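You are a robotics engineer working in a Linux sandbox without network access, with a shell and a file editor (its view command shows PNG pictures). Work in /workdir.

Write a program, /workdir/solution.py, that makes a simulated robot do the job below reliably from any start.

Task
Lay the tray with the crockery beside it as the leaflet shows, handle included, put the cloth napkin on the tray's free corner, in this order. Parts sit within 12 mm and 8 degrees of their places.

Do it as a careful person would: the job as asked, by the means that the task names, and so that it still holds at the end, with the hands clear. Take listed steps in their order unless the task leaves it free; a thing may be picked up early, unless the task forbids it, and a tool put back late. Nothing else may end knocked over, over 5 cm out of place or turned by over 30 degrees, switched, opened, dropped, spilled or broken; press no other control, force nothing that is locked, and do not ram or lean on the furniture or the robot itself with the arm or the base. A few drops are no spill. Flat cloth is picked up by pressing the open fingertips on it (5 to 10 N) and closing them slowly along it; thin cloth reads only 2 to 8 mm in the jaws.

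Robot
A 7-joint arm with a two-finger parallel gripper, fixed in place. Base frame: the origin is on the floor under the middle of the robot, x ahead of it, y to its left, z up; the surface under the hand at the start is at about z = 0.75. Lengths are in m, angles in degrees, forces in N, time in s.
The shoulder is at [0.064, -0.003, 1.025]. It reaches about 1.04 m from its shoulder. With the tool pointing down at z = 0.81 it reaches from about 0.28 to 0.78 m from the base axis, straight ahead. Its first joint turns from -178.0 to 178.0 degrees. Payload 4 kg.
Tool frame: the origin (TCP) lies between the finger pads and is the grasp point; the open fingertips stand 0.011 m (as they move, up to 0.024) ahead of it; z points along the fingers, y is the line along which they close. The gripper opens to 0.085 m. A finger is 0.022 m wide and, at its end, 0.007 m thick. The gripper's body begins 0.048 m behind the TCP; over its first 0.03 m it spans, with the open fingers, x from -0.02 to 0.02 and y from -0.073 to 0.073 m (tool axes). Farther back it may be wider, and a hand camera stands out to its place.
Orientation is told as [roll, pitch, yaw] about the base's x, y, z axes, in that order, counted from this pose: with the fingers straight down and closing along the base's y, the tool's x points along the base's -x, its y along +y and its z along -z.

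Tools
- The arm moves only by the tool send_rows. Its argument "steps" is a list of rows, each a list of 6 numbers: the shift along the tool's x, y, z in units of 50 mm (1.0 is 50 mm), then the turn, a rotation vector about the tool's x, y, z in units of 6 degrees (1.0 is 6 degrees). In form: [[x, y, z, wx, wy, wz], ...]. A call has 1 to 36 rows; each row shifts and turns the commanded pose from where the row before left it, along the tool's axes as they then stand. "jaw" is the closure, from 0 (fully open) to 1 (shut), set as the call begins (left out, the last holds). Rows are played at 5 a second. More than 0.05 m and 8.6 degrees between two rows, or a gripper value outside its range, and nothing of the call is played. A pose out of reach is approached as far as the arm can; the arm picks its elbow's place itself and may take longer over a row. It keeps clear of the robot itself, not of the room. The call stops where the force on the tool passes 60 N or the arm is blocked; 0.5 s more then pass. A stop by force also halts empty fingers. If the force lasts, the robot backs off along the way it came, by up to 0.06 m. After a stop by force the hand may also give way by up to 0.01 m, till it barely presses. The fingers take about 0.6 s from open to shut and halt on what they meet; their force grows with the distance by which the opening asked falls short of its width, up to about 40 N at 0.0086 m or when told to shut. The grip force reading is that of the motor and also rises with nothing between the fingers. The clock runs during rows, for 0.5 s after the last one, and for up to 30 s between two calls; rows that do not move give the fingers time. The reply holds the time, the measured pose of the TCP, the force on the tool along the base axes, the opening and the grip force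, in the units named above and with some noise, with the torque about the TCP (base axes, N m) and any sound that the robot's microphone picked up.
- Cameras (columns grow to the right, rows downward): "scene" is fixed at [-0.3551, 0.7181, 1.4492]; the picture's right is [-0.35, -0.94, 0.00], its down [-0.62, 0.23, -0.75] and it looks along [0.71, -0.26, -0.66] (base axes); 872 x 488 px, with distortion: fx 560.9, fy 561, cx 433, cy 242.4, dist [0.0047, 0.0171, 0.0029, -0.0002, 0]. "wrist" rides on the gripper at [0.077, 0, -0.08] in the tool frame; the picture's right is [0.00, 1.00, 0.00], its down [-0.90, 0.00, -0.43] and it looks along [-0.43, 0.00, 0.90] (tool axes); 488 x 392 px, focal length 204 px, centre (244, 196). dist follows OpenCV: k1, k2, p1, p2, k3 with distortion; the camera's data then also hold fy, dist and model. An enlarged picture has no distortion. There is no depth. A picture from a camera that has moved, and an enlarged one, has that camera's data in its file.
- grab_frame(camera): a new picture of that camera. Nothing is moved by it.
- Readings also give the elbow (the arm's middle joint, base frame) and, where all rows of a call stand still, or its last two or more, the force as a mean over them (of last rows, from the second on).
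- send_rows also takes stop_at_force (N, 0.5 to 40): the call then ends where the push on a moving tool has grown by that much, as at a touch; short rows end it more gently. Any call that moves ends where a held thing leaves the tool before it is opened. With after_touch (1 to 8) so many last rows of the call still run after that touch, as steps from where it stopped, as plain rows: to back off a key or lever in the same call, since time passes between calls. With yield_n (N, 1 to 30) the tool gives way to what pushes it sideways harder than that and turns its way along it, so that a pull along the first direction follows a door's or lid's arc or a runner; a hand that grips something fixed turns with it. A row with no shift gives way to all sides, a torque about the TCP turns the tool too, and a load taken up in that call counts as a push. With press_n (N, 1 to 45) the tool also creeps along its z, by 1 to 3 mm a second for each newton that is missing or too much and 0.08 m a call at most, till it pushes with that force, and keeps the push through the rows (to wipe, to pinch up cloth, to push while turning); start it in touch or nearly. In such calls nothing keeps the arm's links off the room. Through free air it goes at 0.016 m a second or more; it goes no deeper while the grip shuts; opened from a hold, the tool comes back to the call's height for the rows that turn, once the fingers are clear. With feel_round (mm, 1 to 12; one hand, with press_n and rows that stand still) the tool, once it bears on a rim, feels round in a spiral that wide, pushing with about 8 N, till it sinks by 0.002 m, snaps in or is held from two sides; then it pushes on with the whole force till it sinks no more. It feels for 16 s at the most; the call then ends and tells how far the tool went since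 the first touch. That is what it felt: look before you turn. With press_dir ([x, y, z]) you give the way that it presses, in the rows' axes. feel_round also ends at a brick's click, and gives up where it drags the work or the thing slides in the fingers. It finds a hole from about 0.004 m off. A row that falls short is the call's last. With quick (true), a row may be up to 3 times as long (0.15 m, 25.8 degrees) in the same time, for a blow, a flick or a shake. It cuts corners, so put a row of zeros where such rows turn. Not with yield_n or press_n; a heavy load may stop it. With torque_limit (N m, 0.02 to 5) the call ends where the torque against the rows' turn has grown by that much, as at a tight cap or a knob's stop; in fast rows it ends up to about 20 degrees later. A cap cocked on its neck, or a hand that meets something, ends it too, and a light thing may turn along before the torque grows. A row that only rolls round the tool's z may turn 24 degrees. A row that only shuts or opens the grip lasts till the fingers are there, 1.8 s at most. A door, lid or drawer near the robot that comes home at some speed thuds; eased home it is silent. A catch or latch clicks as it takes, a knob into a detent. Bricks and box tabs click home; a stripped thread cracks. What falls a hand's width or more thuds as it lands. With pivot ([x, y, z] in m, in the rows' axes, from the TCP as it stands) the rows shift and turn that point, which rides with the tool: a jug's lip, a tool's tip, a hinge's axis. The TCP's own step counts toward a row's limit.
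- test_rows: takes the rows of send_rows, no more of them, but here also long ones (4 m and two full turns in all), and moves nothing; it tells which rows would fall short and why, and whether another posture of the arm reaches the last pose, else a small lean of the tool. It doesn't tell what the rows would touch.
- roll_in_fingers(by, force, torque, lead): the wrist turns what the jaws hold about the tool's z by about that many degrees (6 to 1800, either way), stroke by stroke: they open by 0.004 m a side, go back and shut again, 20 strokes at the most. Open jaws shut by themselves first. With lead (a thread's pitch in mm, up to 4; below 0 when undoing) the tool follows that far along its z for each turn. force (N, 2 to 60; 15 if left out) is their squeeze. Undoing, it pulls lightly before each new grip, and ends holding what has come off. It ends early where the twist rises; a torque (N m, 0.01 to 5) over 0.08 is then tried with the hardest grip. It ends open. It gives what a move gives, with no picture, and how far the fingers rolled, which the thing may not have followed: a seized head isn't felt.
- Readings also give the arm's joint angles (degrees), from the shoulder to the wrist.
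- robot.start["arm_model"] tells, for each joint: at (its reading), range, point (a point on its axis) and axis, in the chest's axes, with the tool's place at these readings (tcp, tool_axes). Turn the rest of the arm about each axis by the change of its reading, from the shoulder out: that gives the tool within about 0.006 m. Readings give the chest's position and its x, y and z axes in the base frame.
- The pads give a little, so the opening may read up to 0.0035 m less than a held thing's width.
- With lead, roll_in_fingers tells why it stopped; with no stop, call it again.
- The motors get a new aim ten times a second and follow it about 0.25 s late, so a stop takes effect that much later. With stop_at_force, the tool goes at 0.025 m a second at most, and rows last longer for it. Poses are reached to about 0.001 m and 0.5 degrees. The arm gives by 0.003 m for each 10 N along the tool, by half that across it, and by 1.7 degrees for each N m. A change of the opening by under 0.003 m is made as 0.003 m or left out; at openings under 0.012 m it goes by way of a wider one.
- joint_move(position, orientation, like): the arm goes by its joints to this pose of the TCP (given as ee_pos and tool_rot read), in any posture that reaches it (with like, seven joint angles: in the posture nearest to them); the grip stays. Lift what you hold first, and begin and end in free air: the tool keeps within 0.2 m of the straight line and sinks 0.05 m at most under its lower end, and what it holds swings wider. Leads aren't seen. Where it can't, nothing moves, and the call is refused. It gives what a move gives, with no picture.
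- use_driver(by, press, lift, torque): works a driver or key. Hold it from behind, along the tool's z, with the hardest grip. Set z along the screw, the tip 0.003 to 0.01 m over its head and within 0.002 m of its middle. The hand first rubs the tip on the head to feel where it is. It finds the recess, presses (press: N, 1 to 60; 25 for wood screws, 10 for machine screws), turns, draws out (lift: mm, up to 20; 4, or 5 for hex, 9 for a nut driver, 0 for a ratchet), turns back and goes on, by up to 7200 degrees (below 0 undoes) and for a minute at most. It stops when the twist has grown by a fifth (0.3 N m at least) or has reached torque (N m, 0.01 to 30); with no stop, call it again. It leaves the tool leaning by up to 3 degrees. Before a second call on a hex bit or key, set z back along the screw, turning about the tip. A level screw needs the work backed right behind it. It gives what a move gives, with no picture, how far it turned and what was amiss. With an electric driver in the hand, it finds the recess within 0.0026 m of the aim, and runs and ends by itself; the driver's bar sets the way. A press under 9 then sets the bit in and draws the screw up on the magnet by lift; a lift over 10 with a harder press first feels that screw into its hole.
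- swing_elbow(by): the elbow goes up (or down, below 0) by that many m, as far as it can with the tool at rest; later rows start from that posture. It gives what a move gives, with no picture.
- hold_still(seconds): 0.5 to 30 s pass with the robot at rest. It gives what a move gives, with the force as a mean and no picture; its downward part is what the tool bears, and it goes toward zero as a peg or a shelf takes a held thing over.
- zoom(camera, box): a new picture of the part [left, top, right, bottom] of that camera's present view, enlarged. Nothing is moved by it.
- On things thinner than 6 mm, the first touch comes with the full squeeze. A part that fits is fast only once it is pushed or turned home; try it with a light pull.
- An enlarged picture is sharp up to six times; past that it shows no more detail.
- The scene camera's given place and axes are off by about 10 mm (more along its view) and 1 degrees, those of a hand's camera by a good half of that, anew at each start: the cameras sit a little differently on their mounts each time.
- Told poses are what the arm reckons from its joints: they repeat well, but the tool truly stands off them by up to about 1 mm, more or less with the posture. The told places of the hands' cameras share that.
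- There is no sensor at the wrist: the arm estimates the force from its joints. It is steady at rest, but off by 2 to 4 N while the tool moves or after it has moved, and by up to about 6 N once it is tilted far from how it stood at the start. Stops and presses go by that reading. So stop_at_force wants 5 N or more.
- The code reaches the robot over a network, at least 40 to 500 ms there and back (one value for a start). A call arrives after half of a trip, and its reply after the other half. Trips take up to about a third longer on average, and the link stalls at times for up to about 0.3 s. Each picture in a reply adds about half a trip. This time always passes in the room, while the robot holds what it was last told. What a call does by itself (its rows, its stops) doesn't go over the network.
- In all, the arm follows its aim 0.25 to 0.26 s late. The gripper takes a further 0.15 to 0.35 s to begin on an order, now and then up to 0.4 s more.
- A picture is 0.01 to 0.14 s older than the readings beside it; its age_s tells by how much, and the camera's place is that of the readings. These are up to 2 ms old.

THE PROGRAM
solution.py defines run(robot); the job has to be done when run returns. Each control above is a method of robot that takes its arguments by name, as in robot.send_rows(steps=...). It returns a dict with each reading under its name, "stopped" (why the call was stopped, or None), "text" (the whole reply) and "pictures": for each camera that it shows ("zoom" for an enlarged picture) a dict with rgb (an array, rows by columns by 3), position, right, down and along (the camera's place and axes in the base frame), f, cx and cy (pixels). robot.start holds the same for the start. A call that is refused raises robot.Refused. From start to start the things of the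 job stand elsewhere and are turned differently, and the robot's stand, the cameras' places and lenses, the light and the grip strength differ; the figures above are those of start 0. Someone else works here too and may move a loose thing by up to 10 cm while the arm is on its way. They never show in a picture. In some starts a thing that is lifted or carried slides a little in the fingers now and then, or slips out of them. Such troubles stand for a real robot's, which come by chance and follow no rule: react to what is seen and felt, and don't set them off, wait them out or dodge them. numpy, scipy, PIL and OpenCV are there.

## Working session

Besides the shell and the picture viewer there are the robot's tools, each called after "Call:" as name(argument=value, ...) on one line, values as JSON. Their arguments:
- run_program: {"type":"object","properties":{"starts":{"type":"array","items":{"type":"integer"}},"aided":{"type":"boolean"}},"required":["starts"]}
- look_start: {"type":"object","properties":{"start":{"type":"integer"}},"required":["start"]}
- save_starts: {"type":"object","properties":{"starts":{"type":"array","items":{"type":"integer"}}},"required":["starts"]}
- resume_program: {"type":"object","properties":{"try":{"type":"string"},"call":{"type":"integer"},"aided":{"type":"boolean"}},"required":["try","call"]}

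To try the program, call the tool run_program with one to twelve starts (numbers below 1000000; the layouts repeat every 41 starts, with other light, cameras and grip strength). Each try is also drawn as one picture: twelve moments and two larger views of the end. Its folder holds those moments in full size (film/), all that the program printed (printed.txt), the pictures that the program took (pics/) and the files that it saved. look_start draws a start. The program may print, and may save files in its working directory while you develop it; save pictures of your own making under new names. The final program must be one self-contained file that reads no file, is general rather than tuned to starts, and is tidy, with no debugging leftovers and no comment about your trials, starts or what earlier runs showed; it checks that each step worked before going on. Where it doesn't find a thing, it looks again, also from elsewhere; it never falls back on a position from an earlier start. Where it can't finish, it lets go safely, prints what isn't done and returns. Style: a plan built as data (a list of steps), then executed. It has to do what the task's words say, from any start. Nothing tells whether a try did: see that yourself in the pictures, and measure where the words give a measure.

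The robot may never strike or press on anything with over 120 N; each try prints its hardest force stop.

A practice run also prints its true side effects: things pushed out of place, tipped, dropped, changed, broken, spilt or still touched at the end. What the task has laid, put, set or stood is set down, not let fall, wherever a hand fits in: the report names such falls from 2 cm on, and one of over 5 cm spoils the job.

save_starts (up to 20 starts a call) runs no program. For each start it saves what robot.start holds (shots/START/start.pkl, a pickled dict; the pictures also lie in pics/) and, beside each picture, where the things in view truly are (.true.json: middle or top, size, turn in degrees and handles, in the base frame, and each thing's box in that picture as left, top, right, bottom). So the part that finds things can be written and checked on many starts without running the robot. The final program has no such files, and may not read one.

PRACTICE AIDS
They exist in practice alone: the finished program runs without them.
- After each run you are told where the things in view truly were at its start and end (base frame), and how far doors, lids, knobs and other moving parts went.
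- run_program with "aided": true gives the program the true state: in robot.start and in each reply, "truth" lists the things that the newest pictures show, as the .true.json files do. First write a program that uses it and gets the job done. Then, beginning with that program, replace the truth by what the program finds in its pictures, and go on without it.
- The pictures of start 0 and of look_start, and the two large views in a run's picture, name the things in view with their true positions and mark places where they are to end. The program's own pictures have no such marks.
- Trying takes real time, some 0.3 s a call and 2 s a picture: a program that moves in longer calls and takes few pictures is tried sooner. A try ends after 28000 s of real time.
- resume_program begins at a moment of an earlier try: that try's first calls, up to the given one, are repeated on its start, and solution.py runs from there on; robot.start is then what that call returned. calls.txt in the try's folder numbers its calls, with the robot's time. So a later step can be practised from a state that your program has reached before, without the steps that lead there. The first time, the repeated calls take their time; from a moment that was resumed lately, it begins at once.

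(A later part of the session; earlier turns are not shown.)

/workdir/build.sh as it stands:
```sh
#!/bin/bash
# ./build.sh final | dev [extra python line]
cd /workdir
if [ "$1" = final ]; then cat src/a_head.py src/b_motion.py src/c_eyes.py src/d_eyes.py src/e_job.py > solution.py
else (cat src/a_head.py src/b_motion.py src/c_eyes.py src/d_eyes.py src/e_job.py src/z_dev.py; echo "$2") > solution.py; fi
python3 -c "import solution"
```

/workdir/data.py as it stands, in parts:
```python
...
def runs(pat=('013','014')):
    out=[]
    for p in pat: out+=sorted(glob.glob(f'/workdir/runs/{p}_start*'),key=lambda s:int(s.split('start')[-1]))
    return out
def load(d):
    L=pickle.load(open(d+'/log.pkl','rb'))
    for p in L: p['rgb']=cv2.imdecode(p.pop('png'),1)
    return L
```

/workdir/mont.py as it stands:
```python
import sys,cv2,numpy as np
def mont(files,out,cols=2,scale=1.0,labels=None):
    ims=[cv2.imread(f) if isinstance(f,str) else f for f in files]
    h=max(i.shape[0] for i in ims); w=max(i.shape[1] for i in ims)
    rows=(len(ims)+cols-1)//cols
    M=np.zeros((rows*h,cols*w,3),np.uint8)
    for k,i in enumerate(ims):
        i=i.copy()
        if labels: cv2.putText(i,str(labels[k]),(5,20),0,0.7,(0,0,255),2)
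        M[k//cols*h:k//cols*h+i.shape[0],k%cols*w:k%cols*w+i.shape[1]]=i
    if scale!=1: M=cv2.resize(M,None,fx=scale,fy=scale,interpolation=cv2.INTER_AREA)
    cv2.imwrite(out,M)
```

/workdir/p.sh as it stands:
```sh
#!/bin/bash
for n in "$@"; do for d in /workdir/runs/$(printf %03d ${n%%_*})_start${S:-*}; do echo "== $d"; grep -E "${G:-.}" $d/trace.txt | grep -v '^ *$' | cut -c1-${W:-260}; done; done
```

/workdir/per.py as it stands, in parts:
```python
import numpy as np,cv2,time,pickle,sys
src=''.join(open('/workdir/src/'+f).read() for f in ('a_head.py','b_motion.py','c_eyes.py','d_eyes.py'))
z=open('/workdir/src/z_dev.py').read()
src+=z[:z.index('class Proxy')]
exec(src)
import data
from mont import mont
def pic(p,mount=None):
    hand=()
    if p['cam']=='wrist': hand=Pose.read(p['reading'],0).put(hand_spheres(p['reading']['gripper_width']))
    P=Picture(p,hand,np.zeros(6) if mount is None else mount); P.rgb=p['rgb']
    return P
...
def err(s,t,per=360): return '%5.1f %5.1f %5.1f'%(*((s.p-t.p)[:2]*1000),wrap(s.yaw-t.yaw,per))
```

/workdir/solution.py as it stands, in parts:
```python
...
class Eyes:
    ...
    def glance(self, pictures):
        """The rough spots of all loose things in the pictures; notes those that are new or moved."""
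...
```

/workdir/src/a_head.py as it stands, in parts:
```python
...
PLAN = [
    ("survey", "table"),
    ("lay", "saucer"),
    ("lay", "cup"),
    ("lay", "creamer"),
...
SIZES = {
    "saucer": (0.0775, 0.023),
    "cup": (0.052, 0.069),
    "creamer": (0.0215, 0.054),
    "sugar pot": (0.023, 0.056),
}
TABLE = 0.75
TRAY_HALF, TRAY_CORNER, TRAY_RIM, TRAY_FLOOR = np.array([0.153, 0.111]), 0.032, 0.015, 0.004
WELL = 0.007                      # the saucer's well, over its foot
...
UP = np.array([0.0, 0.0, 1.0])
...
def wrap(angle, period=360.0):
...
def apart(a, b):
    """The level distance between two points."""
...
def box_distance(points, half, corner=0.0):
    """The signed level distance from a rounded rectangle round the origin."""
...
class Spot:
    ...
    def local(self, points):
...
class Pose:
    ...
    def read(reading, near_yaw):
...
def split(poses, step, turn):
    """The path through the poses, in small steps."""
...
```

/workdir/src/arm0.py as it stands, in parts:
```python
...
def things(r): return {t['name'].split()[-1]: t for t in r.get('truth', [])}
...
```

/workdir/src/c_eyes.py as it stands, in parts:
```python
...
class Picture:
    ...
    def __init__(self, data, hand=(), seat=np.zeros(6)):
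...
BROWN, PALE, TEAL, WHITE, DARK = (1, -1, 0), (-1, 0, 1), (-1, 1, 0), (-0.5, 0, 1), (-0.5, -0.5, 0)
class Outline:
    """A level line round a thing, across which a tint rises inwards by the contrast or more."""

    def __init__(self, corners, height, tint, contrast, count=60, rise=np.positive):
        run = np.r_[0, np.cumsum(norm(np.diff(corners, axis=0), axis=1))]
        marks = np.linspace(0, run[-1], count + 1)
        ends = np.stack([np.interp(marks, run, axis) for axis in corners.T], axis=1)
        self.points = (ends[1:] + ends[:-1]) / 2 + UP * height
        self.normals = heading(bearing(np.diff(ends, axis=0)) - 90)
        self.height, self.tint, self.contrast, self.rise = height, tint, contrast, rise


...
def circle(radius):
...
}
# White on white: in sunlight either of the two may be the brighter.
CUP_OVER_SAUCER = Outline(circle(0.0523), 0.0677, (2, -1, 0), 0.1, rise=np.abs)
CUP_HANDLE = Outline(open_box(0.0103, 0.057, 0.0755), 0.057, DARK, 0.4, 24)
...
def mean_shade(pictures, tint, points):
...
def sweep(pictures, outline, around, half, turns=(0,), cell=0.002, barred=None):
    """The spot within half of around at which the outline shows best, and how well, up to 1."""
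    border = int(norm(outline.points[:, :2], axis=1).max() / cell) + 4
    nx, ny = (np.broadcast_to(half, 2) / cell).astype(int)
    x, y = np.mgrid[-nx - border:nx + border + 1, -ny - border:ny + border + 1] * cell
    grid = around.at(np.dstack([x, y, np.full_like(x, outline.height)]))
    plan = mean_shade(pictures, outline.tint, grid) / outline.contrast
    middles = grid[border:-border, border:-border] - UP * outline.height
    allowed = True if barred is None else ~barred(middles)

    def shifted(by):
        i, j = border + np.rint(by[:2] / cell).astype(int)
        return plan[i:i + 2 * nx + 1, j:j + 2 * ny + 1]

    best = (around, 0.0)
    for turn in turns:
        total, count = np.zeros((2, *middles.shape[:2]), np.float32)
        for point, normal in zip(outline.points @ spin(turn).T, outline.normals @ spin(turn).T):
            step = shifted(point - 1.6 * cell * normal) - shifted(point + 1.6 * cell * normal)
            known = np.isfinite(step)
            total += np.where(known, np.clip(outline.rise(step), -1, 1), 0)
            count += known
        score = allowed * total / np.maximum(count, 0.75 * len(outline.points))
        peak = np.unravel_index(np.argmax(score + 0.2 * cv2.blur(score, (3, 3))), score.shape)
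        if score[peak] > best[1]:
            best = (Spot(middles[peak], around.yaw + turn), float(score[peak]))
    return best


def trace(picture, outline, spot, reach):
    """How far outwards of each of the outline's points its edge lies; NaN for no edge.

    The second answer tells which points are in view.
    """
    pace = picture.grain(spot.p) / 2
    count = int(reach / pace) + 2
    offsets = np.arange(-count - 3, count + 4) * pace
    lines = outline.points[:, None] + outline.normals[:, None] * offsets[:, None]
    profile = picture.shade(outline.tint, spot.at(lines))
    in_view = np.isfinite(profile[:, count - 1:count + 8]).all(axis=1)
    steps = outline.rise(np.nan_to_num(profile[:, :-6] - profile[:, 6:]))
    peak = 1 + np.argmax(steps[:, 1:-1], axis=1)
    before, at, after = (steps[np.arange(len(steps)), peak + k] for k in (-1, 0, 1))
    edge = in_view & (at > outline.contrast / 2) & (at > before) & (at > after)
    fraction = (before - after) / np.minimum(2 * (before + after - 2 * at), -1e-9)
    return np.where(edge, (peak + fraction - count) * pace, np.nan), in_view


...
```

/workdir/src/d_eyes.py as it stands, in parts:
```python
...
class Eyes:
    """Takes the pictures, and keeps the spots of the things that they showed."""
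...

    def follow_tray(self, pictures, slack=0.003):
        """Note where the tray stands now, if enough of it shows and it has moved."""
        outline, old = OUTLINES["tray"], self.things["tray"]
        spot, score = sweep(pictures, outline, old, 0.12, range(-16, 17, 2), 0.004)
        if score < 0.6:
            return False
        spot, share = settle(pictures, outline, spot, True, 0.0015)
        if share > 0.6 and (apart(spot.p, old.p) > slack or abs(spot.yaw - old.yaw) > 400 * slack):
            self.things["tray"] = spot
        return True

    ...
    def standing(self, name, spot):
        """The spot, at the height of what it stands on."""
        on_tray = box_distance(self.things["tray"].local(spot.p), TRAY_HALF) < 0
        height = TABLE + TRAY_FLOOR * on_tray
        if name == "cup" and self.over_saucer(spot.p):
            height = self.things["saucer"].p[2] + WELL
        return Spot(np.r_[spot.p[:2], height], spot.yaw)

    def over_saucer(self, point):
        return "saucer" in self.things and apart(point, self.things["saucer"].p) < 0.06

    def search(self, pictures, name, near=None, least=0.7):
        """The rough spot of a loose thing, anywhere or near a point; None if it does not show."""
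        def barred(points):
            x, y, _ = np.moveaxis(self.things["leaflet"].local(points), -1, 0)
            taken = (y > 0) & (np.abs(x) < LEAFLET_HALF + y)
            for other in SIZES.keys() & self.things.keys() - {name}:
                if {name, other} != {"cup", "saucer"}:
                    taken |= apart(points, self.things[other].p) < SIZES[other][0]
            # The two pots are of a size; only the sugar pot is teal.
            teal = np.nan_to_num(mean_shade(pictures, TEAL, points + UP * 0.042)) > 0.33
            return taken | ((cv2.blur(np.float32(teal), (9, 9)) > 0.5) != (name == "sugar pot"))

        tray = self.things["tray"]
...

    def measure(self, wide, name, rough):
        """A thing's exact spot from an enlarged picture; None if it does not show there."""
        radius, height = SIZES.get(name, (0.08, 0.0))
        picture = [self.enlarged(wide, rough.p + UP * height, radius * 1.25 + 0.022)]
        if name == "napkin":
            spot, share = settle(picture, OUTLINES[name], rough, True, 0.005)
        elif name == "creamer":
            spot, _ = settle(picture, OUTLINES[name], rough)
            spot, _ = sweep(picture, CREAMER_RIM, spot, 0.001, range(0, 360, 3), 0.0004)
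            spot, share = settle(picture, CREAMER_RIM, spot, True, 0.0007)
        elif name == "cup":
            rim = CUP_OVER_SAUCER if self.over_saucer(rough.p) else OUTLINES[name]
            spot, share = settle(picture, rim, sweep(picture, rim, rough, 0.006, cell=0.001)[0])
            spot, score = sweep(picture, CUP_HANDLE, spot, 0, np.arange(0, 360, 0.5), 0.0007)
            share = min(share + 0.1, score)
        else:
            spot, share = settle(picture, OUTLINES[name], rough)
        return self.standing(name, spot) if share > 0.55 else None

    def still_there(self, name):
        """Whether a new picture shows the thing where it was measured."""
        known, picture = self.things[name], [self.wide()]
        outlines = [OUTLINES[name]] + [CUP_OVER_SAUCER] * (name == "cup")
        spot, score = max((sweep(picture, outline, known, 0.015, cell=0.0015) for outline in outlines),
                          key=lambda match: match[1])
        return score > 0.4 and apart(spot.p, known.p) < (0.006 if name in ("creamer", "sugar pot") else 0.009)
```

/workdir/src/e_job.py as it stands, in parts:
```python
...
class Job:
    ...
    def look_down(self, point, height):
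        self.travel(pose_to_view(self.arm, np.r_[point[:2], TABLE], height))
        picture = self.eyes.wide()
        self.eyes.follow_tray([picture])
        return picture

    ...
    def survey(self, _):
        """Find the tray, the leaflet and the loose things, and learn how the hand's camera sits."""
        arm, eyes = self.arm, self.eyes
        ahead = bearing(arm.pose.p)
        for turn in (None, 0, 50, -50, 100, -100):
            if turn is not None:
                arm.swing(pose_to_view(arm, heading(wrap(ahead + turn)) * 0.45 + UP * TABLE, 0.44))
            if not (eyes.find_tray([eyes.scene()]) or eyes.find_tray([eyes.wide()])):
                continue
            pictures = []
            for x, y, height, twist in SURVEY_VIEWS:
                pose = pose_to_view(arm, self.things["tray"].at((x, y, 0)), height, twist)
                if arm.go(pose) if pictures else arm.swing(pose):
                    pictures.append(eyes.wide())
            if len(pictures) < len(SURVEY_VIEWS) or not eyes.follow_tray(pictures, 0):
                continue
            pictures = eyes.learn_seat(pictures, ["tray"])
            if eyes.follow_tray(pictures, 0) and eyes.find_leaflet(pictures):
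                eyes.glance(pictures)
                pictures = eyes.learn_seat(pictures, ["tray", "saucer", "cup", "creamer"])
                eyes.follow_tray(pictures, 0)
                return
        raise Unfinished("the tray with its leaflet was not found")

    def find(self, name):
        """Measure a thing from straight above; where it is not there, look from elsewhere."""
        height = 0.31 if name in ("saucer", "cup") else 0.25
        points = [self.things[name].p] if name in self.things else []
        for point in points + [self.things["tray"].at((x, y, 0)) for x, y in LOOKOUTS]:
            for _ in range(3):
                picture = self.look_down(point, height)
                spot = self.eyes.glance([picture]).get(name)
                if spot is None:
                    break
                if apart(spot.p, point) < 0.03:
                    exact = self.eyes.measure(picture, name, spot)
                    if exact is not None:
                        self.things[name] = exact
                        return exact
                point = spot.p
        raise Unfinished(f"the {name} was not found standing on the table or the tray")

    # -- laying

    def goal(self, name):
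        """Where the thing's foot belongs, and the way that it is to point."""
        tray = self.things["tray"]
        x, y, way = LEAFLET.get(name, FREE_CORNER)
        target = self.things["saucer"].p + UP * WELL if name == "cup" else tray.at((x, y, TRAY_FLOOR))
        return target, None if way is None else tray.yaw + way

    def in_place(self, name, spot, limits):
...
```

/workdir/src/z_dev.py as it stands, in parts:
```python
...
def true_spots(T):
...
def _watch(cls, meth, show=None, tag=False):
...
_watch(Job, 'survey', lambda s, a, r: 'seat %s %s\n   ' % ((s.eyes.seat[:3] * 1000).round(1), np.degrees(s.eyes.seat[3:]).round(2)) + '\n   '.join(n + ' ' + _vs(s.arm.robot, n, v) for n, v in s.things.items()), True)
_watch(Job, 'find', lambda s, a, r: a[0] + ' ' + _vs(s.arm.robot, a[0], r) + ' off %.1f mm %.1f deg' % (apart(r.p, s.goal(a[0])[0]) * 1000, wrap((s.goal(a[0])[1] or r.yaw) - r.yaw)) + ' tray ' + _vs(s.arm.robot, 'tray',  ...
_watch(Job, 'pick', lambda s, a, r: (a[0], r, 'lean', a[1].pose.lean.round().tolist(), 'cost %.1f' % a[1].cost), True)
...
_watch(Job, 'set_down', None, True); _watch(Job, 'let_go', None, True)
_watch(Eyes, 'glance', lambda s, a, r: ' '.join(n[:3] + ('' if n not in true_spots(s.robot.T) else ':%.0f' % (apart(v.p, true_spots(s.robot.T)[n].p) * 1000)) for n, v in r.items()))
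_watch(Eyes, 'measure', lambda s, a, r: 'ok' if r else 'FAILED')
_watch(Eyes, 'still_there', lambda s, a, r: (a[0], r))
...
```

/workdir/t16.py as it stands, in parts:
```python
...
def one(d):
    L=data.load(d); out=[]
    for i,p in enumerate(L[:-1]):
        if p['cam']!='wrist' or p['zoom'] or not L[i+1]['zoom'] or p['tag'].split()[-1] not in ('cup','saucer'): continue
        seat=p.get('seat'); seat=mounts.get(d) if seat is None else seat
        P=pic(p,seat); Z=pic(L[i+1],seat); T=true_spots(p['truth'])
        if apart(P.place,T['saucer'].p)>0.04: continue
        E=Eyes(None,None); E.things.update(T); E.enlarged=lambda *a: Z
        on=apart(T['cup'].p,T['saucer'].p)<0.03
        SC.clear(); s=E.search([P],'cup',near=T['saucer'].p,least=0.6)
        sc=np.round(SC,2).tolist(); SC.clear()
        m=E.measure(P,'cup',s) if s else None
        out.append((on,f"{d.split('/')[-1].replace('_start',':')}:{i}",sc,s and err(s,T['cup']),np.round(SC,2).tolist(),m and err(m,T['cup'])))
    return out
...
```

```bash
cd /workdir && python3 - <<'EOF'
s=open('src/c_eyes.py').read()
s=s.replace('''    def __init__(self, corners, height, tint, contrast, count=60, rise=np.positive):''','''    def __init__(self, corners, height, tint, contrast, count=60, doubt=1.0):''')
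s=s.replace('''    """A level line round a thing, across which a tint rises inwards by the contrast or more."""
''','''    """A level line round a thing, across which a tint rises inwards by the contrast or more.

    The doubt is how much a fall in its place counts against a match.
    """
''')
s=s.replace("self.height, self.tint, self.contrast, self.rise = height, tint, contrast, rise","self.height, self.tint, self.contrast, self.doubt = height, tint, contrast, doubt")
s=s.replace('''# White on white: in sunlight either of the two may be the brighter.
CUP_OVER_SAUCER = Outline(circle(0.0523), 0.0677, (2, -1, 0), 0.1, rise=np.abs)''','''# White on white, the rim is a bright band; sunlight wipes out one of its edges or the other.
CUP_OVER_SAUCER = Outline(np.vstack([circle(0.0523), circle(0.048)[::-1]]), 0.0677, (2, -1, 0), 0.08,
                          120, 0.0)''')
s=s.replace("np.clip(outline.rise(step), -1, 1)","np.clip(step, -outline.doubt, 1)")
s=s.replace("outline.rise(np.nan_to_num(profile[:, :-6] - profile[:, 6:]))","np.nan_to_num(profile[:, :-6] - profile[:, 6:])")
open('src/c_eyes.py','w').write(s)

s=open('src/d_eyes.py').read()
s=s.replace('''            # The two pots are of a size; only the sugar pot is teal.
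            teal = np.nan_to_num(mean_shade(pictures, TEAL, points + UP * 0.042)) > 0.33
            return taken | ((cv2.blur(np.float32(teal), (9, 9)) > 0.5) != (name == "sugar pot"))
''','''            if name in POTS:
                # The two are of a size; only the sugar pot is teal.
                teal = np.float32(mean_shade(pictures, TEAL, points + UP * 0.042) > 0.33)
                taken |= (cv2.blur(teal, (9, 9)) > 0.5) != (name == "sugar pot")
            return taken
''')
s=s.replace('''    def measure(self''','''    def watch(self, picture):
        """Note where the tray and the things beside it stand now, if they have plainly moved."""
        self.follow_tray([picture])
        for name in LOOSE:
            old = self.things.get(name)
            if old is not None and not self.on_tray(old.p):
                spot = self.search([picture], name, old.p, 0.92)
                if spot is not None and apart(spot.p, old.p) > 0.02:
                    self.things[name] = spot

    def measure(self''')
s=s.replace('''        on_tray = box_distance(self.things["tray"].local(spot.p), TRAY_HALF) < 0
        height = TABLE + TRAY_FLOOR * on_tray
''','''        height = TABLE + TRAY_FLOOR * self.on_tray(spot.p)
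''')
s=s.replace('''    def over_saucer(self''','''    def on_tray(self, point):
        return box_distance(self.things["tray"].local(point), TRAY_HALF) < 0

    def over_saucer(self''')
s=s.replace("share = min(share + 0.1, score)","share = min(share + 0.25, score)")
s=s.replace('''(0.006 if name in ("creamer", "sugar pot") else 0.009)''','''(0.006 if name in POTS else 0.009)''')
open('src/d_eyes.py','w').write(s)

s=open('src/a_head.py').read()
s=s.replace('''    ("survey", "table"),
''','''    ("survey", "table"),
    ("locate", "sugar pot", "napkin", "creamer", "cup"),
''')
s=s.replace('''TABLE = 0.75
''','''POTS = ("creamer", "sugar pot")
LOOSE = (*SIZES, "napkin")
TABLE = 0.75
''')
open('src/a_head.py','w').write(s)

s=open('src/e_job.py').read()
s=s.replace('''        self.eyes.follow_tray([picture])
        return picture''','''        self.eyes.watch(picture)
        return picture''')
s=s.replace('''                eyes.glance(pictures)
''','''                for name in LOOSE:
                    spot = eyes.search(pictures, name)
                    if spot is not None:
                        self.things[name] = spot
''')
s=s.replace("spot = self.eyes.glance([picture]).get(name)","spot = self.eyes.search([picture], name)")
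s=s.replace('''    # -- laying
''','''    def locate(self, *names):
        """Make sure of these things before anything is carried past them."""
        for name in names:
            self.find(name)

    # -- laying
''')
open('src/e_job.py','w').write(s)

s=open('src/z_dev.py').read()
a=s.index("_watch(Eyes, 'glance'"); b=s.index("_watch(Eyes, 'measure'")
s=s[:a]+'''_watch(Eyes, 'watch', lambda s, a, r: ' '.join(n[:3] + ('' if n not in true_spots(s.robot.T) else ':%.0f' % (apart(v.p, true_spots(s.robot.T)[n].p) * 1000)) for n, v in s.things.items()))
'''+s[b:]
s=s.replace("""' off %.1f mm %.1f deg' % (apart(r.p, s.goal(a[0])[0]) * 1000, wrap((s.goal(a[0])[1] or r.yaw) - r.yaw))""","""('' if 'saucer' not in s.things else ' off %.1f mm %.1f deg' % (apart(r.p, s.goal(a[0])[0]) * 1000, wrap((s.goal(a[0])[1] or r.yaw) - r.yaw)))""")
open('src/z_dev.py','w').write(s)
EOF
sed -i "s/least=0.6)/least=0.7)/" t16.py; python3 t16.py 013 014 015 | awk '$1=="True" || $NF!="None"' ; python3 t16.py 013 014 015 | grep -c "^False.*None \[\] None"
cat > t19.py <<'EOF'
from per import *
from multiprocessing import Pool
mounts=pickle.load(open('tmp/mounts.pkl','rb'))
def one(d):
    L=data.load(d); out=[]
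    for i,p in enumerate(L):
        if p['cam']!='wrist' or p['zoom'] or not p['tag'].split()[0] in ('look','find','check'): continue
        seat=p.get('seat'); seat=mounts.get(d) if seat is None else seat
        P=pic(p,seat); T=true_spots(p['truth'])
        E=Eyes(None,None); E.things.update(T); E.watch(P)
        for n in T:
            if E.things[n] is not T[n]: out.append(f"{d[-11:]} {i} {p['tag']}: {n} {err(E.things[n],T[n])}")
    return out
if __name__=='__main__':
    with Pool(2) as pool: R=sum(pool.map(one,data.runs(sys.argv[1:])),[])
    print(*R,sep='\n')
EOF
time python3 t19.py 013 014 015
```

```text
True 013:1:21 [0.5, 0.73, 1.0]  -0.3   1.9   0.0 [0.76, -0.75, 0.81]   0.4  -0.5   0.5
True 013:1:28 [0.51, 0.74, 0.99]   1.4   3.0  -2.0 [0.75, -0.75, 0.82]  -0.9  -0.2   1.0
True 013:2:21 [0.48, 0.77, 1.0]   2.4   3.0  -2.0 [0.77, -0.57, 0.96]  -0.6   0.7   0.0
True 013:3:21 [0.44, 0.97, 1.0]   2.6   2.1  -3.0 [0.98, -0.93, 0.96]   0.2   1.1  -0.5
True 013:4:21 [0.42, 0.97, 1.0]  -0.4   2.4  -1.0 [0.99, -0.95, 0.92]  -0.3   1.1   0.0
True 013:5:21 [0.38, 0.99, 1.0]   1.1   2.9  -1.0 [0.99, -0.94, 0.97]  -0.8   0.8   0.5
True 013:6:21 [0.4, 0.99, 1.0]  -3.1  -0.4   2.0 [0.98, -0.98, 0.94]  -0.9  -0.2   0.5
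True 013:6:28 [0.41, 0.98, 1.0]   2.8   2.2  -4.0 [0.98, -0.97, 0.97]   0.1  -0.1   0.0
True 014:7:21 [0.44, 0.97, 1.0]   1.1   1.6  -3.0 [0.99, -0.96, 0.96]  -0.7  -0.7  -1.0
True 014:8:25 [0.44, 0.9, 1.0]  -1.4  -0.1   2.0 [0.9, -0.77, 0.95]  -0.7  -0.1   0.5
True 014:9:21 [0.37, 0.96, 1.0]  -1.8  -0.3   1.0 [0.97, -0.95, 0.93]  -0.6   0.3   0.0
True 014:10:21 [0.48, 0.99, 0.99]  -4.4  -2.6   5.0 [0.99, -0.98, 0.95]  -0.7  -1.1   1.0
True 014:11:21 [0.49, 0.99, 1.0]   1.1   0.6   0.0 [0.98, -0.95, 0.91]  -1.0  -0.5   1.0
True 014:12:21 [0.47, 0.98, 1.0]   1.2   0.2  -2.0 [0.99, -0.92, 0.96]  -1.0  -1.0   0.0
True 014:12:28 [0.47, 1.0, 1.0]   2.1   1.6  -3.0 [0.99, -0.92, 0.92]  -0.8  -1.0   0.5
True 014:13:32 [0.4, 0.99, 1.0]  -0.1   2.5  -2.0 [0.99, -0.92, 0.96]  -1.7   0.4  -1.0
True 014:14:24 [0.38, 0.98, 1.0]  -0.9  -0.6  -1.0 [0.99, -0.97, 0.95]  -0.9  -0.8  -0.5
True 014:16:21 [0.5, 0.99, 1.0]   2.1   1.1  -3.0 [0.98, -0.96, 0.99]  -0.7   0.1  -1.0
True 014:17:21 [0.48, 0.64, 0.97]  -2.2  -2.3   2.0 [0.59, -0.45, 0.75]  -1.0   1.0  -0.5
True 014:22:21 [0.44, 0.95, 1.0]   1.1   0.0  -1.0 [0.97, -0.9, 0.93]  -0.6   1.1   0.0
True 014:22:28 [0.45, 0.99, 1.0]  -0.5   1.4  -1.0 [0.97, -0.95, 0.91]  -1.0   0.7   0.0
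True 015:13:17 [0.35, 1.0, 1.0]  -3.5  -0.2   1.0 [0.99, -0.98, 0.94]  -1.9   0.1   0.0
True 015:15:14 [0.35, 0.99, 1.0]   0.4   1.5  -2.0 [0.98, -0.97, 0.92]  -1.3   0.4  -0.5
41
/013_start2 21 look cup: tray   2.4  -1.8   0.1
/013_start4 5 look saucer: tray   0.6   1.3  -1.2
014_start13 5 look saucer: tray   3.0   2.5  -1.0
014_start13 66 look sugar pot: tray   1.4   1.0  -1.5
014_start13 70 look sugar pot: tray   1.1   0.9  -1.4
014_start13 74 look sugar pot: tray   1.0   0.5  -1.4
014_start14 14 look cup: tray  -2.4  -2.7  -0.8
014_start14 17 look cup: tray  -2.5  -1.6  -0.8
014_start15 12 look saucer: tray  -3.3   1.9  -0.5
014_start15 14 look cup: tray  -3.0   1.1  -0.5
014_start16 5 look saucer: tray   3.1   2.3  -1.1
real	0m16.887s
user	0m28.947s
sys	0m0.767s
```

```bash
cd /workdir && sed -i 's/def follow_tray(self, pictures, slack=0.003)/def follow_tray(self, pictures, slack=0.005)/' src/d_eyes.py && ./build.sh dev
```

```text
(no output)
```

Call:
run_program(starts=[13,15], aided=true)

```text
start 13: the program ran to its end; ended at 63 s after 28 calls; force stops 0; side effects: none; picture: runs/016_start13/film.png
truly, at the start (base frame, m): saucer middle [0.683, 0.302, 0.761], turned 129.0 degrees; coffee cup middle [0.281, 0.704, 0.784], turned 86.0 degrees; steel creamer middle [0.149, 0.553, 0.777], turned -53.0 degrees; small sugar pot middle [0.502, 0.209, 0.778], turned -61.0 degrees; cloth napkin middle [0.403, 0.322, 0.752], its own corners [[0.324, 0.33, 0.751], [0.331, 0.316, 0.753], [0.332, 0.322, 0.753], [0.33, 0.325, 0.755]], 28% lying open; tray's free corner top [0.52, 0.401, 0.754], turned -44.0 degrees; wooden tray middle [0.485, 0.483, 0.757], turned -44.0 degrees
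truly, at the end (base frame, m): saucer middle [0.683, 0.302, 0.761], turned 129.0 degrees; coffee cup middle [0.281, 0.704, 0.784], turned 86.0 degrees; steel creamer middle [0.149, 0.553, 0.777], turned -53.0 degrees; small sugar pot middle [0.502, 0.209, 0.778], turned -61.0 degrees; cloth napkin middle [0.403, 0.322, 0.752], its own corners [[0.324, 0.33, 0.751], [0.331, 0.316, 0.753], [0.332, 0.322, 0.753], [0.33, 0.325, 0.755]], 28% lying open; tray's free corner top [0.52, 0.401, 0.754], turned -44.0 degrees
Stopped: the cup was not found standing on the table or the tray.
Not done: locate sugar pot, napkin, creamer, cup; lay saucer; lay cup; lay creamer; lay sugar pot; check saucer, cup, creamer, sugar pot; lay napkin; check saucer, cup, creamer, sugar pot; withdraw hand

start 15: the program ran to its end; ended at 199 s after 140 calls; force stops 0; side effects: none; picture: runs/016_start15/film.png
truly, at the start (base frame, m): saucer middle [0.716, 0.294, 0.761], turned -52.0 degrees; coffee cup middle [0.331, 0.56, 0.784], turned -128.0 degrees; steel creamer middle [0.203, 0.614, 0.777], turned -61.0 degrees; small sugar pot middle [0.592, 0.161, 0.778], turned -44.0 degrees; cloth napkin middle [0.473, 0.322, 0.752], its own corners [[0.395, 0.33, 0.751], [0.401, 0.316, 0.753], [0.403, 0.322, 0.753], [0.4, 0.325, 0.755]], 28% lying open; tray's free corner top [0.591, 0.402, 0.754], turned -44.0 degrees
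truly, at the end (base frame, m): saucer middle [0.519, 0.521, 0.765], turned -22.0 degrees; coffee cup middle [0.524, 0.508, 0.796], turned -65.0 degrees; steel creamer middle [0.646, 0.493, 0.781], turned -44.0 degrees; small sugar pot middle [0.685, 0.455, 0.782], turned -44.0 degrees; cloth napkin middle [0.586, 0.397, 0.759], its own corners [[0.512, 0.414, 0.758], [0.521, 0.403, 0.755], [0.517, 0.398, 0.764], [0.519, 0.404, 0.768]], 26% lying open; tray's free corner top [0.591, 0.402, 0.754], turned -44.0 degrees; wooden tray middle [0.556, 0.483, 0.757], turned -44.0 degrees
The tray is laid and the napkin lies on its free corner.
```

```bash
cd /workdir && G="^[A-Z ]|STOP|EXTRA" W=190 ./p.sh 16
```

```text
== /workdir/runs/016_start13
SURVEY seat [-6.2 -2.9  5.8] [-0.3  -0.38  0.25]
   tray [0.4849, 0.4828, 0.75] -44.0 err 0.3 mm -0.0 deg
   leaflet [0.6718, 0.512, 0.75] -41.1 err 17.7 mm -0.1 deg
   saucer [0.6815, 0.3035, 0.75] -44.1 err 2.1 mm -0.0 deg
   creamer [0.1471, 0.5537, 0.75] -44.1 err 2.0 mm -171.1 deg
   sugar pot [0.4991, 0.2157, 0.75] -44.1 err 7.3 mm -0.0 deg
   napkin [0.4019, 0.3237, 0.75] -44.1 err 2.1 mm 2.7 deg
WATCH tra:0 lea:18 sau:2 cre:2 sug:7 nap:2
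MEASURE ok
FIND sugar pot [0.5012, 0.2093, 0.75] -44.0 err 0.9 mm -0.0 deg off 270.3 mm 0.0 deg tray [0.4849, 0.4828, 0.75] -44.0 err 0.3 mm -0.0 deg
WATCH tra:0 lea:18 sau:2 cre:2 sug:1 nap:2
MEASURE ok
FIND napkin [0.4018, 0.3233, 0.75] -46.3 err 1.8 mm 0.4 deg off 141.3 mm 0.0 deg tray [0.4849, 0.4828, 0.75] -44.0 err 0.3 mm -0.0 deg
WATCH tra:0 lea:18 sau:2 cre:2 sug:1 nap:2
MEASURE ok
FIND creamer [0.1483, 0.5523, 0.75] 126.8 err 1.0 mm -0.2 deg off 428.8 mm 9.2 deg tray [0.4849, 0.4828, 0.75] -44.0 err 0.3 mm -0.0 deg
WATCH tra:0 lea:18 sau:2 cre:1 sug:1 nap:2
WATCH tra:0 lea:18 sau:2 cre:1 sug:1 nap:2
WATCH tra:0 lea:18 sau:2 cre:1 sug:1 nap:2
WATCH tra:0 lea:18 sau:2 cre:1 sug:1 nap:2
WATCH tra:0 lea:18 sau:2 cre:1 sug:1 nap:2
WATCH tra:0 lea:18 sau:2 cre:1 sug:1 nap:2
== /workdir/runs/016_start15
SURVEY seat [ 3.   0.8 -8.9] [ 0.05  0.06 -0.35]
   tray [0.5565, 0.4826, 0.75] -44.2 err 0.6 mm -0.2 deg
   leaflet [0.6301, 0.6387, 0.75] -53.5 err 11.9 mm 0.5 deg
   saucer [0.7137, 0.2943, 0.75] -44.5 err 2.3 mm 0.0 deg
   cup [0.344, 0.5729, 0.75] -128.5 err 4.3 mm -0.5 deg
   creamer [0.2046, 0.6181, 0.75] -44.5 err 4.4 mm -163.5 deg
   sugar pot [0.5876, 0.166, 0.75] -44.5 err 6.7 mm 0.0 deg
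   napkin [0.4723, 0.3241, 0.75] -49.5 err 2.2 mm -2.4 deg
WATCH tra:1 lea:12 sau:2 cup:4 cre:4 sug:7 nap:2
MEASURE ok
FIND sugar pot [0.5909, 0.1613, 0.75] -44.2 err 1.2 mm 0.0 deg off 308.5 mm 0.0 deg tray [0.5565, 0.4826, 0.75] -44.2 err 0.6 mm -0.2 deg
WATCH tra:1 lea:12 sau:2 cup:4 cre:4 sug:1 nap:2
MEASURE ok
FIND napkin [0.4724, 0.3233, 0.75] -46.3 err 1.4 mm 0.8 deg off 141.9 mm 0.0 deg tray [0.5565, 0.4826, 0.75] -44.2 err 0.6 mm -0.2 deg
WATCH tra:1 lea:12 sau:2 cup:4 cre:4 sug:1 nap:1
MEASURE ok
FIND creamer [0.2025, 0.6137, 0.75] 119.7 err 0.6 mm 0.7 deg off 458.4 mm 16.1 deg tray [0.5565, 0.4826, 0.75] -44.2 err 0.6 mm -0.2 deg
WATCH tra:1 lea:12 sau:2 cup:4 cre:1 sug:1 nap:1
MEASURE ok
FIND cup [0.339, 0.5715, 0.75] -127.2 err 0.9 mm 0.8 deg off 466.1 mm 63.0 deg tray [0.5565, 0.4826, 0.75] -44.2 err 0.6 mm -0.2 deg
WATCH tra:1 lea:12 sau:2 cup:1 cre:1 sug:1 nap:1
MEASURE ok
FIND saucer [0.7154, 0.2947, 0.75] -44.2 err 0.9 mm 0.0 deg off 303.4 mm 0.0 deg tray [0.5565, 0.4826, 0.75] -44.2 err 0.6 mm -0.2 deg
STILL_THERE ('saucer', np.True_)
PICK ('saucer', True, 'lean', [0.0, 56.0, 0.0], 'cost 0.0')
     true saucer [0.716, 0.295, 0.763] -> [0.717, 0.292, 0.806] yaw -52.0 -> -51.0 tilt 14 @ carry saucer
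     true saucer [0.717, 0.292, 0.806] -> [0.517, 0.52, 0.809] yaw -51.0 -> -21.0 tilt 13 @ carry saucer
     true saucer [0.517, 0.52, 0.809] -> [0.518, 0.522, 0.769] yaw -21.0 -> -21.0 tilt 6 @ set_down saucer
32 let_go saucer t=56 n=4 [0.5579, 0.4514, 0.7937] F [-0.8, -1.7, -1.3] w 0.0201 g 0.4 q [12, 77, -19, 47, -41, 74, 29]  EXTRA ["out of reach, approached as far as the arm can:row 1 (row 1: 
     true saucer [0.518, 0.522, 0.769] -> [0.518, 0.522, 0.767] yaw -21.0 -> -22.0 tilt 3 @ let_go saucer
     true saucer [0.518, 0.522, 0.767] -> [0.519, 0.521, 0.765] yaw -22.0 -> -22.0 tilt 0 @ let_go saucer
CARRY ('saucer', np.True_, 'turn 30', 'lift 0.062')
WATCH tra:1 lea:12 sau:4 cup:1 cre:1 sug:1 nap:1
MEASURE ok
FIND saucer [0.5178, 0.5212, 0.754] -44.2 err 1.2 mm 0.0 deg off 2.9 mm 0.0 deg tray [0.5565, 0.4826, 0.75] -44.2 err 0.6 mm -0.2 deg
WATCH tra:1 lea:12 sau:1 cup:1 cre:1 sug:1 nap:1
MEASURE ok
FIND cup [0.3392, 0.5713, 0.75] -127.7 err 0.8 mm 0.3 deg off 185.5 mm 63.5 deg tray [0.5565, 0.4826, 0.75] -44.2 err 0.6 mm -0.2 deg
STILL_THERE ('cup', np.True_)
PICK ('cup', True, 'lean', [6.0, -5.0, 0.0], 'cost 0.2')
     true cup [0.33, 0.56, 0.784] -> [0.33, 0.56, 0.822] yaw -128.0 -> -129.0 tilt 0 @ carry cup
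     true cup [0.33, 0.56, 0.822] -> [0.525, 0.508, 0.822] yaw -129.0 -> -65.0 tilt 1 @ carry cup
49 set_down cup t=79 n=8 [0.4736, 0.4998, 0.8334] F [0.0, 0.2, -2.4] w 0.0068 g 38.5 q [46, 52, -11, 64, 15, 56, 54] STOP stopped in row 8: the force on the tool changed by as much a 
     true cup [0.525, 0.508, 0.822] -> [0.524, 0.508, 0.796] yaw -65.0 -> -65.0 tilt 0 @ set_down cup
CARRY ('cup', np.True_, 'turn 64', 'lift 0.038')
WATCH tra:1 lea:12 sau:1 cup:0 cre:1 sug:1 nap:1
MEASURE ok
FIND cup [0.5171, 0.5215, 0.761] -65.0 err 0.9 mm 0.0 deg off 0.8 mm 0.8 deg tray [0.5565, 0.4826, 0.75] -44.2 err 0.6 mm -0.2 deg
WATCH tra:1 lea:12 sau:1 cup:1 cre:1 sug:1 nap:1
MEASURE ok
FIND creamer [0.2028, 0.6135, 0.75] 119.6 err 0.6 mm 0.6 deg off 458.1 mm 16.2 deg tray [0.5565, 0.4826, 0.75] -44.2 err 0.6 mm -0.2 deg
STILL_THERE ('creamer', np.True_)
PICK ('creamer', True, 'lean', [18.0, -0.0, 0.0], 'cost 1.0')
     true creamer [0.203, 0.613, 0.777] -> [0.205, 0.614, 0.804] yaw -61.0 -> -61.0 tilt 0 @ carry creamer
     true creamer [0.205, 0.614, 0.804] -> [0.602, 0.377, 0.806] yaw -61.0 -> -47.0 tilt 0 @ carry creamer
     true creamer [0.602, 0.377, 0.806] -> [0.646, 0.494, 0.806] yaw -47.0 -> -45.0 tilt 1 @ carry creamer
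     true creamer [0.646, 0.494, 0.806] -> [0.646, 0.493, 0.781] yaw -45.0 -> -44.0 tilt 0 @ set_down creamer
CARRY ('creamer', np.True_, 'turn 16', 'lift 0.028')
WATCH tra:1 lea:12 sau:1 cup:1 cre:1 sug:1 nap:1
MEASURE ok
FIND creamer [0.6448, 0.4931, 0.754] 135.7 err 1.2 mm -0.3 deg off 0.1 mm 0.1 deg tray [0.5565, 0.4826, 0.75] -44.2 err 0.6 mm -0.2 deg
WATCH tra:1 lea:12 sau:1 cup:1 cre:1 sug:1 nap:1
MEASURE ok
FIND sugar pot [0.5908, 0.1606, 0.75] -44.2 err 1.3 mm 0.0 deg off 309.1 mm 0.0 deg tray [0.5565, 0.4826, 0.75] -44.2 err 0.6 mm -0.2 deg
STILL_THERE ('sugar pot', np.True_)
PICK ('sugar pot', True, 'lean', [20.0, -2.0, -0.0], 'cost 2.3')
     true pot [0.592, 0.16, 0.778] -> [0.591, 0.159, 0.805] yaw -44.0 -> -44.0 tilt 1 @ carry sugar pot
     true pot [0.591, 0.159, 0.805] -> [0.684, 0.455, 0.806] yaw -44.0 -> -44.0 tilt 1 @ carry sugar pot
     true pot [0.684, 0.455, 0.806] -> [0.685, 0.455, 0.782] yaw -44.0 -> -44.0 tilt 0 @ set_down sugar pot
CARRY ('sugar pot', np.True_, 'turn 0', 'lift 0.028')
WATCH tra:1 lea:12 sau:1 cup:1 cre:1 sug:2 nap:1
MEASURE ok
FIND sugar pot [0.6841, 0.4549, 0.754] -44.2 err 0.9 mm 0.0 deg off 0.8 mm 0.0 deg tray [0.5565, 0.4826, 0.75] -44.2 err 0.6 mm -0.2 deg
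WATCH tra:1 lea:12 sau:1 cup:1 cre:1 sug:1 nap:1
MEASURE ok
FIND saucer [0.5176, 0.5213, 0.754] -44.2 err 1.4 mm 0.0 deg off 2.7 mm 0.0 deg tray [0.5565, 0.4826, 0.75] -44.2 err 0.6 mm -0.2 deg
WATCH tra:1 lea:12 sau:1 cup:1 cre:1 sug:1 nap:1
MEASURE ok
FIND cup [0.5171, 0.5215, 0.761] -65.0 err 0.9 mm 0.0 deg off 0.6 mm 0.8 deg tray [0.5565, 0.4826, 0.75] -44.2 err 0.6 mm -0.2 deg
WATCH tra:1 lea:12 sau:1 cup:1 cre:1 sug:1 nap:1
MEASURE ok
FIND creamer [0.6445, 0.4937, 0.754] 135.7 err 1.7 mm -0.3 deg off 0.6 mm 0.1 deg tray [0.5565, 0.4826, 0.75] -44.2 err 0.6 mm -0.2 deg
WATCH tra:1 lea:12 sau:1 cup:1 cre:2 sug:1 nap:1
MEASURE ok
FIND sugar pot [0.684, 0.4549, 0.754] -44.2 err 1.0 mm 0.0 deg off 0.8 mm 0.0 deg tray [0.5565, 0.4826, 0.75] -44.2 err 0.6 mm -0.2 deg
WATCH tra:1 lea:12 sau:1 cup:1 cre:2 sug:1 nap:1
MEASURE ok
FIND napkin [0.4728, 0.3237, 0.75] -46.3 err 1.7 mm 0.8 deg off 141.3 mm 0.0 deg tray [0.5565, 0.4826, 0.75] -44.2 err 0.6 mm -0.2 deg
STILL_THERE ('napkin', np.True_)
112 pick napkin t=165 n=7 [0.4737, 0.3234, 0.7742] F [0.7, 0.9, 0.9] w 0.0452 g 0.4 q [26, 49, -19, 88, 21, 45, 78] STOP stopped in row 7: the force on the tool changed by as much a 
     true napkin [0.473, 0.322, 0.752] -> [0.474, 0.324, 0.754] yaw None -> None tilt None @ pick napkin
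PICK ('napkin', True, 'lean', [0.0, 0.0, 0.0], 'cost 0.0')
     true napkin [0.474, 0.324, 0.755] -> [0.471, 0.324, 0.802] yaw None -> None tilt None @ carry napkin
     true napkin [0.471, 0.324, 0.802] -> [0.591, 0.4, 0.805] yaw None -> None tilt None @ carry napkin
119 set_down napkin t=180 n=16 [0.5926, 0.3993, 0.7811] F [0.7, -0.4, 0.3] w 0.003 g 38.8 q [29, 65, -21, 48, 20, 68, 89] STOP stopped in row 16: the force on the tool changed by as much  
     true napkin [0.591, 0.4, 0.805] -> [0.592, 0.401, 0.761] yaw None -> None tilt None @ set_down napkin
     true napkin [0.591, 0.401, 0.76] -> [0.586, 0.397, 0.758] yaw None -> None tilt None @ let_go napkin
CARRY ('napkin', np.True_, 'turn 2', 'lift 0.066')
WATCH tra:1 lea:12 sau:1 cup:1 cre:2 sug:1 nap:7
MEASURE ok
FIND napkin [0.5887, 0.3967, 0.754] -45.9 err 2.7 mm 5.0 deg off 4.4 mm 0.0 deg tray [0.5565, 0.4826, 0.75] -44.2 err 0.6 mm -0.2 deg
WATCH tra:1 lea:12 sau:1 cup:1 cre:2 sug:1 nap:3
MEASURE ok
FIND saucer [0.5179, 0.5211, 0.754] -44.2 err 1.1 mm 0.0 deg off 3.1 mm 0.0 deg tray [0.5565, 0.4826, 0.75] -44.2 err 0.6 mm -0.2 deg
WATCH tra:1 lea:12 sau:1 cup:1 cre:2 sug:1 nap:3
MEASURE ok
FIND cup [0.5171, 0.5218, 0.761] -65.0 err 1.0 mm 0.0 deg off 1.1 mm 0.8 deg tray [0.5565, 0.4826, 0.75] -44.2 err 0.6 mm -0.2 deg
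WATCH tra:1 lea:12 sau:1 cup:1 cre:2 sug:1 nap:3
MEASURE ok
FIND creamer [0.6446, 0.4934, 0.754] 135.6 err 1.5 mm -0.4 deg off 0.3 mm 0.3 deg tray [0.5565, 0.4826, 0.75] -44.2 err 0.6 mm -0.2 deg
WATCH tra:1 lea:12 sau:1 cup:1 cre:1 sug:1 nap:3
MEASURE ok
FIND sugar pot [0.684, 0.4551, 0.754] -44.2 err 1.0 mm 0.0 deg off 0.6 mm 0.0 deg tray [0.5565, 0.4826, 0.75] -44.2 err 0.6 mm -0.2 deg
```

View /workdir/runs/016_start15/film.png

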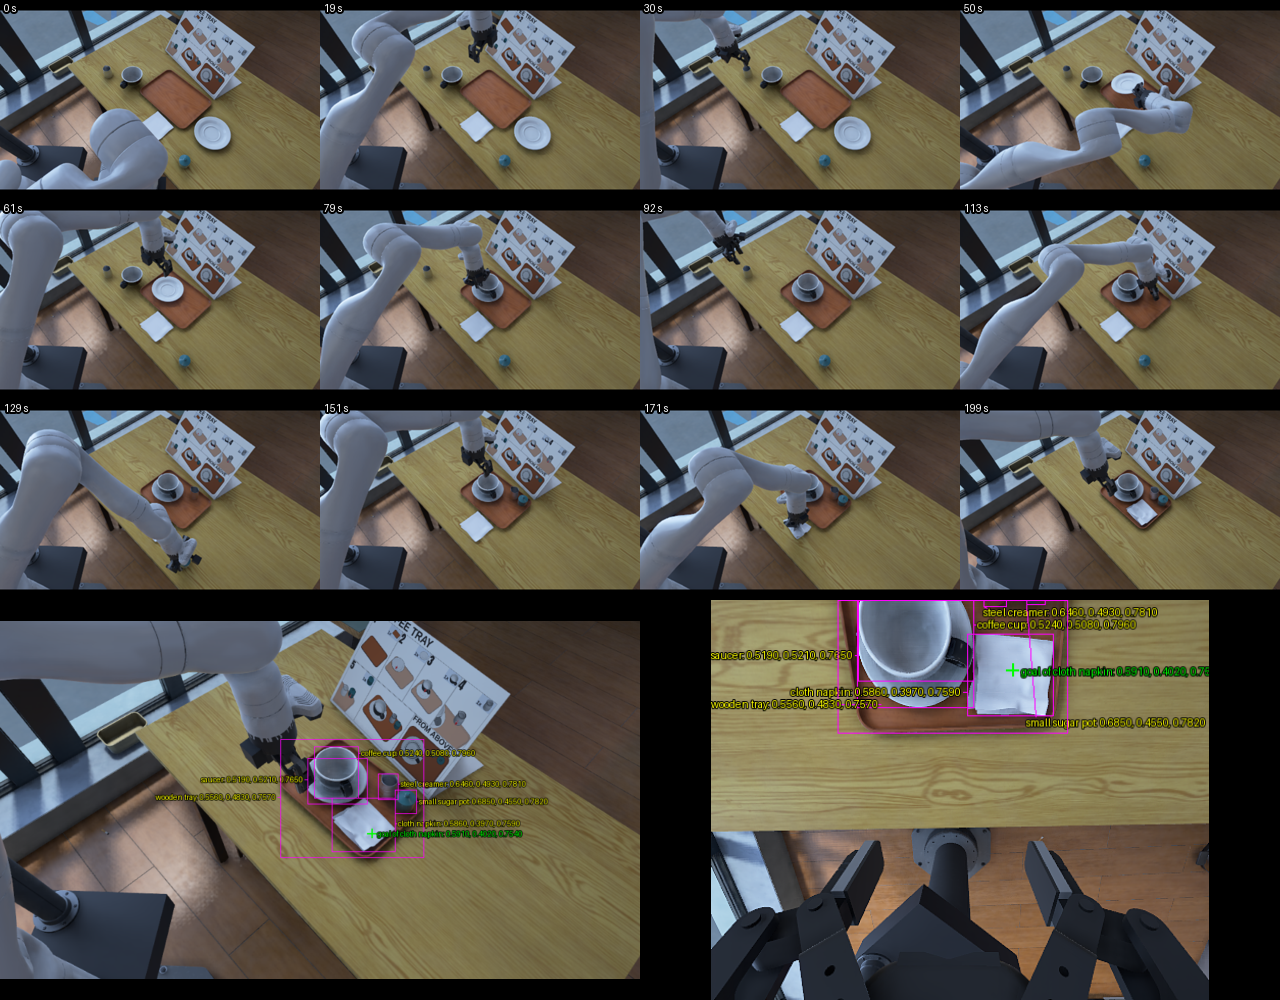

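```bash
cd /workdir && python3 v.py 16:13 3 1.0 "range(12,18)"
```

```text
18
```

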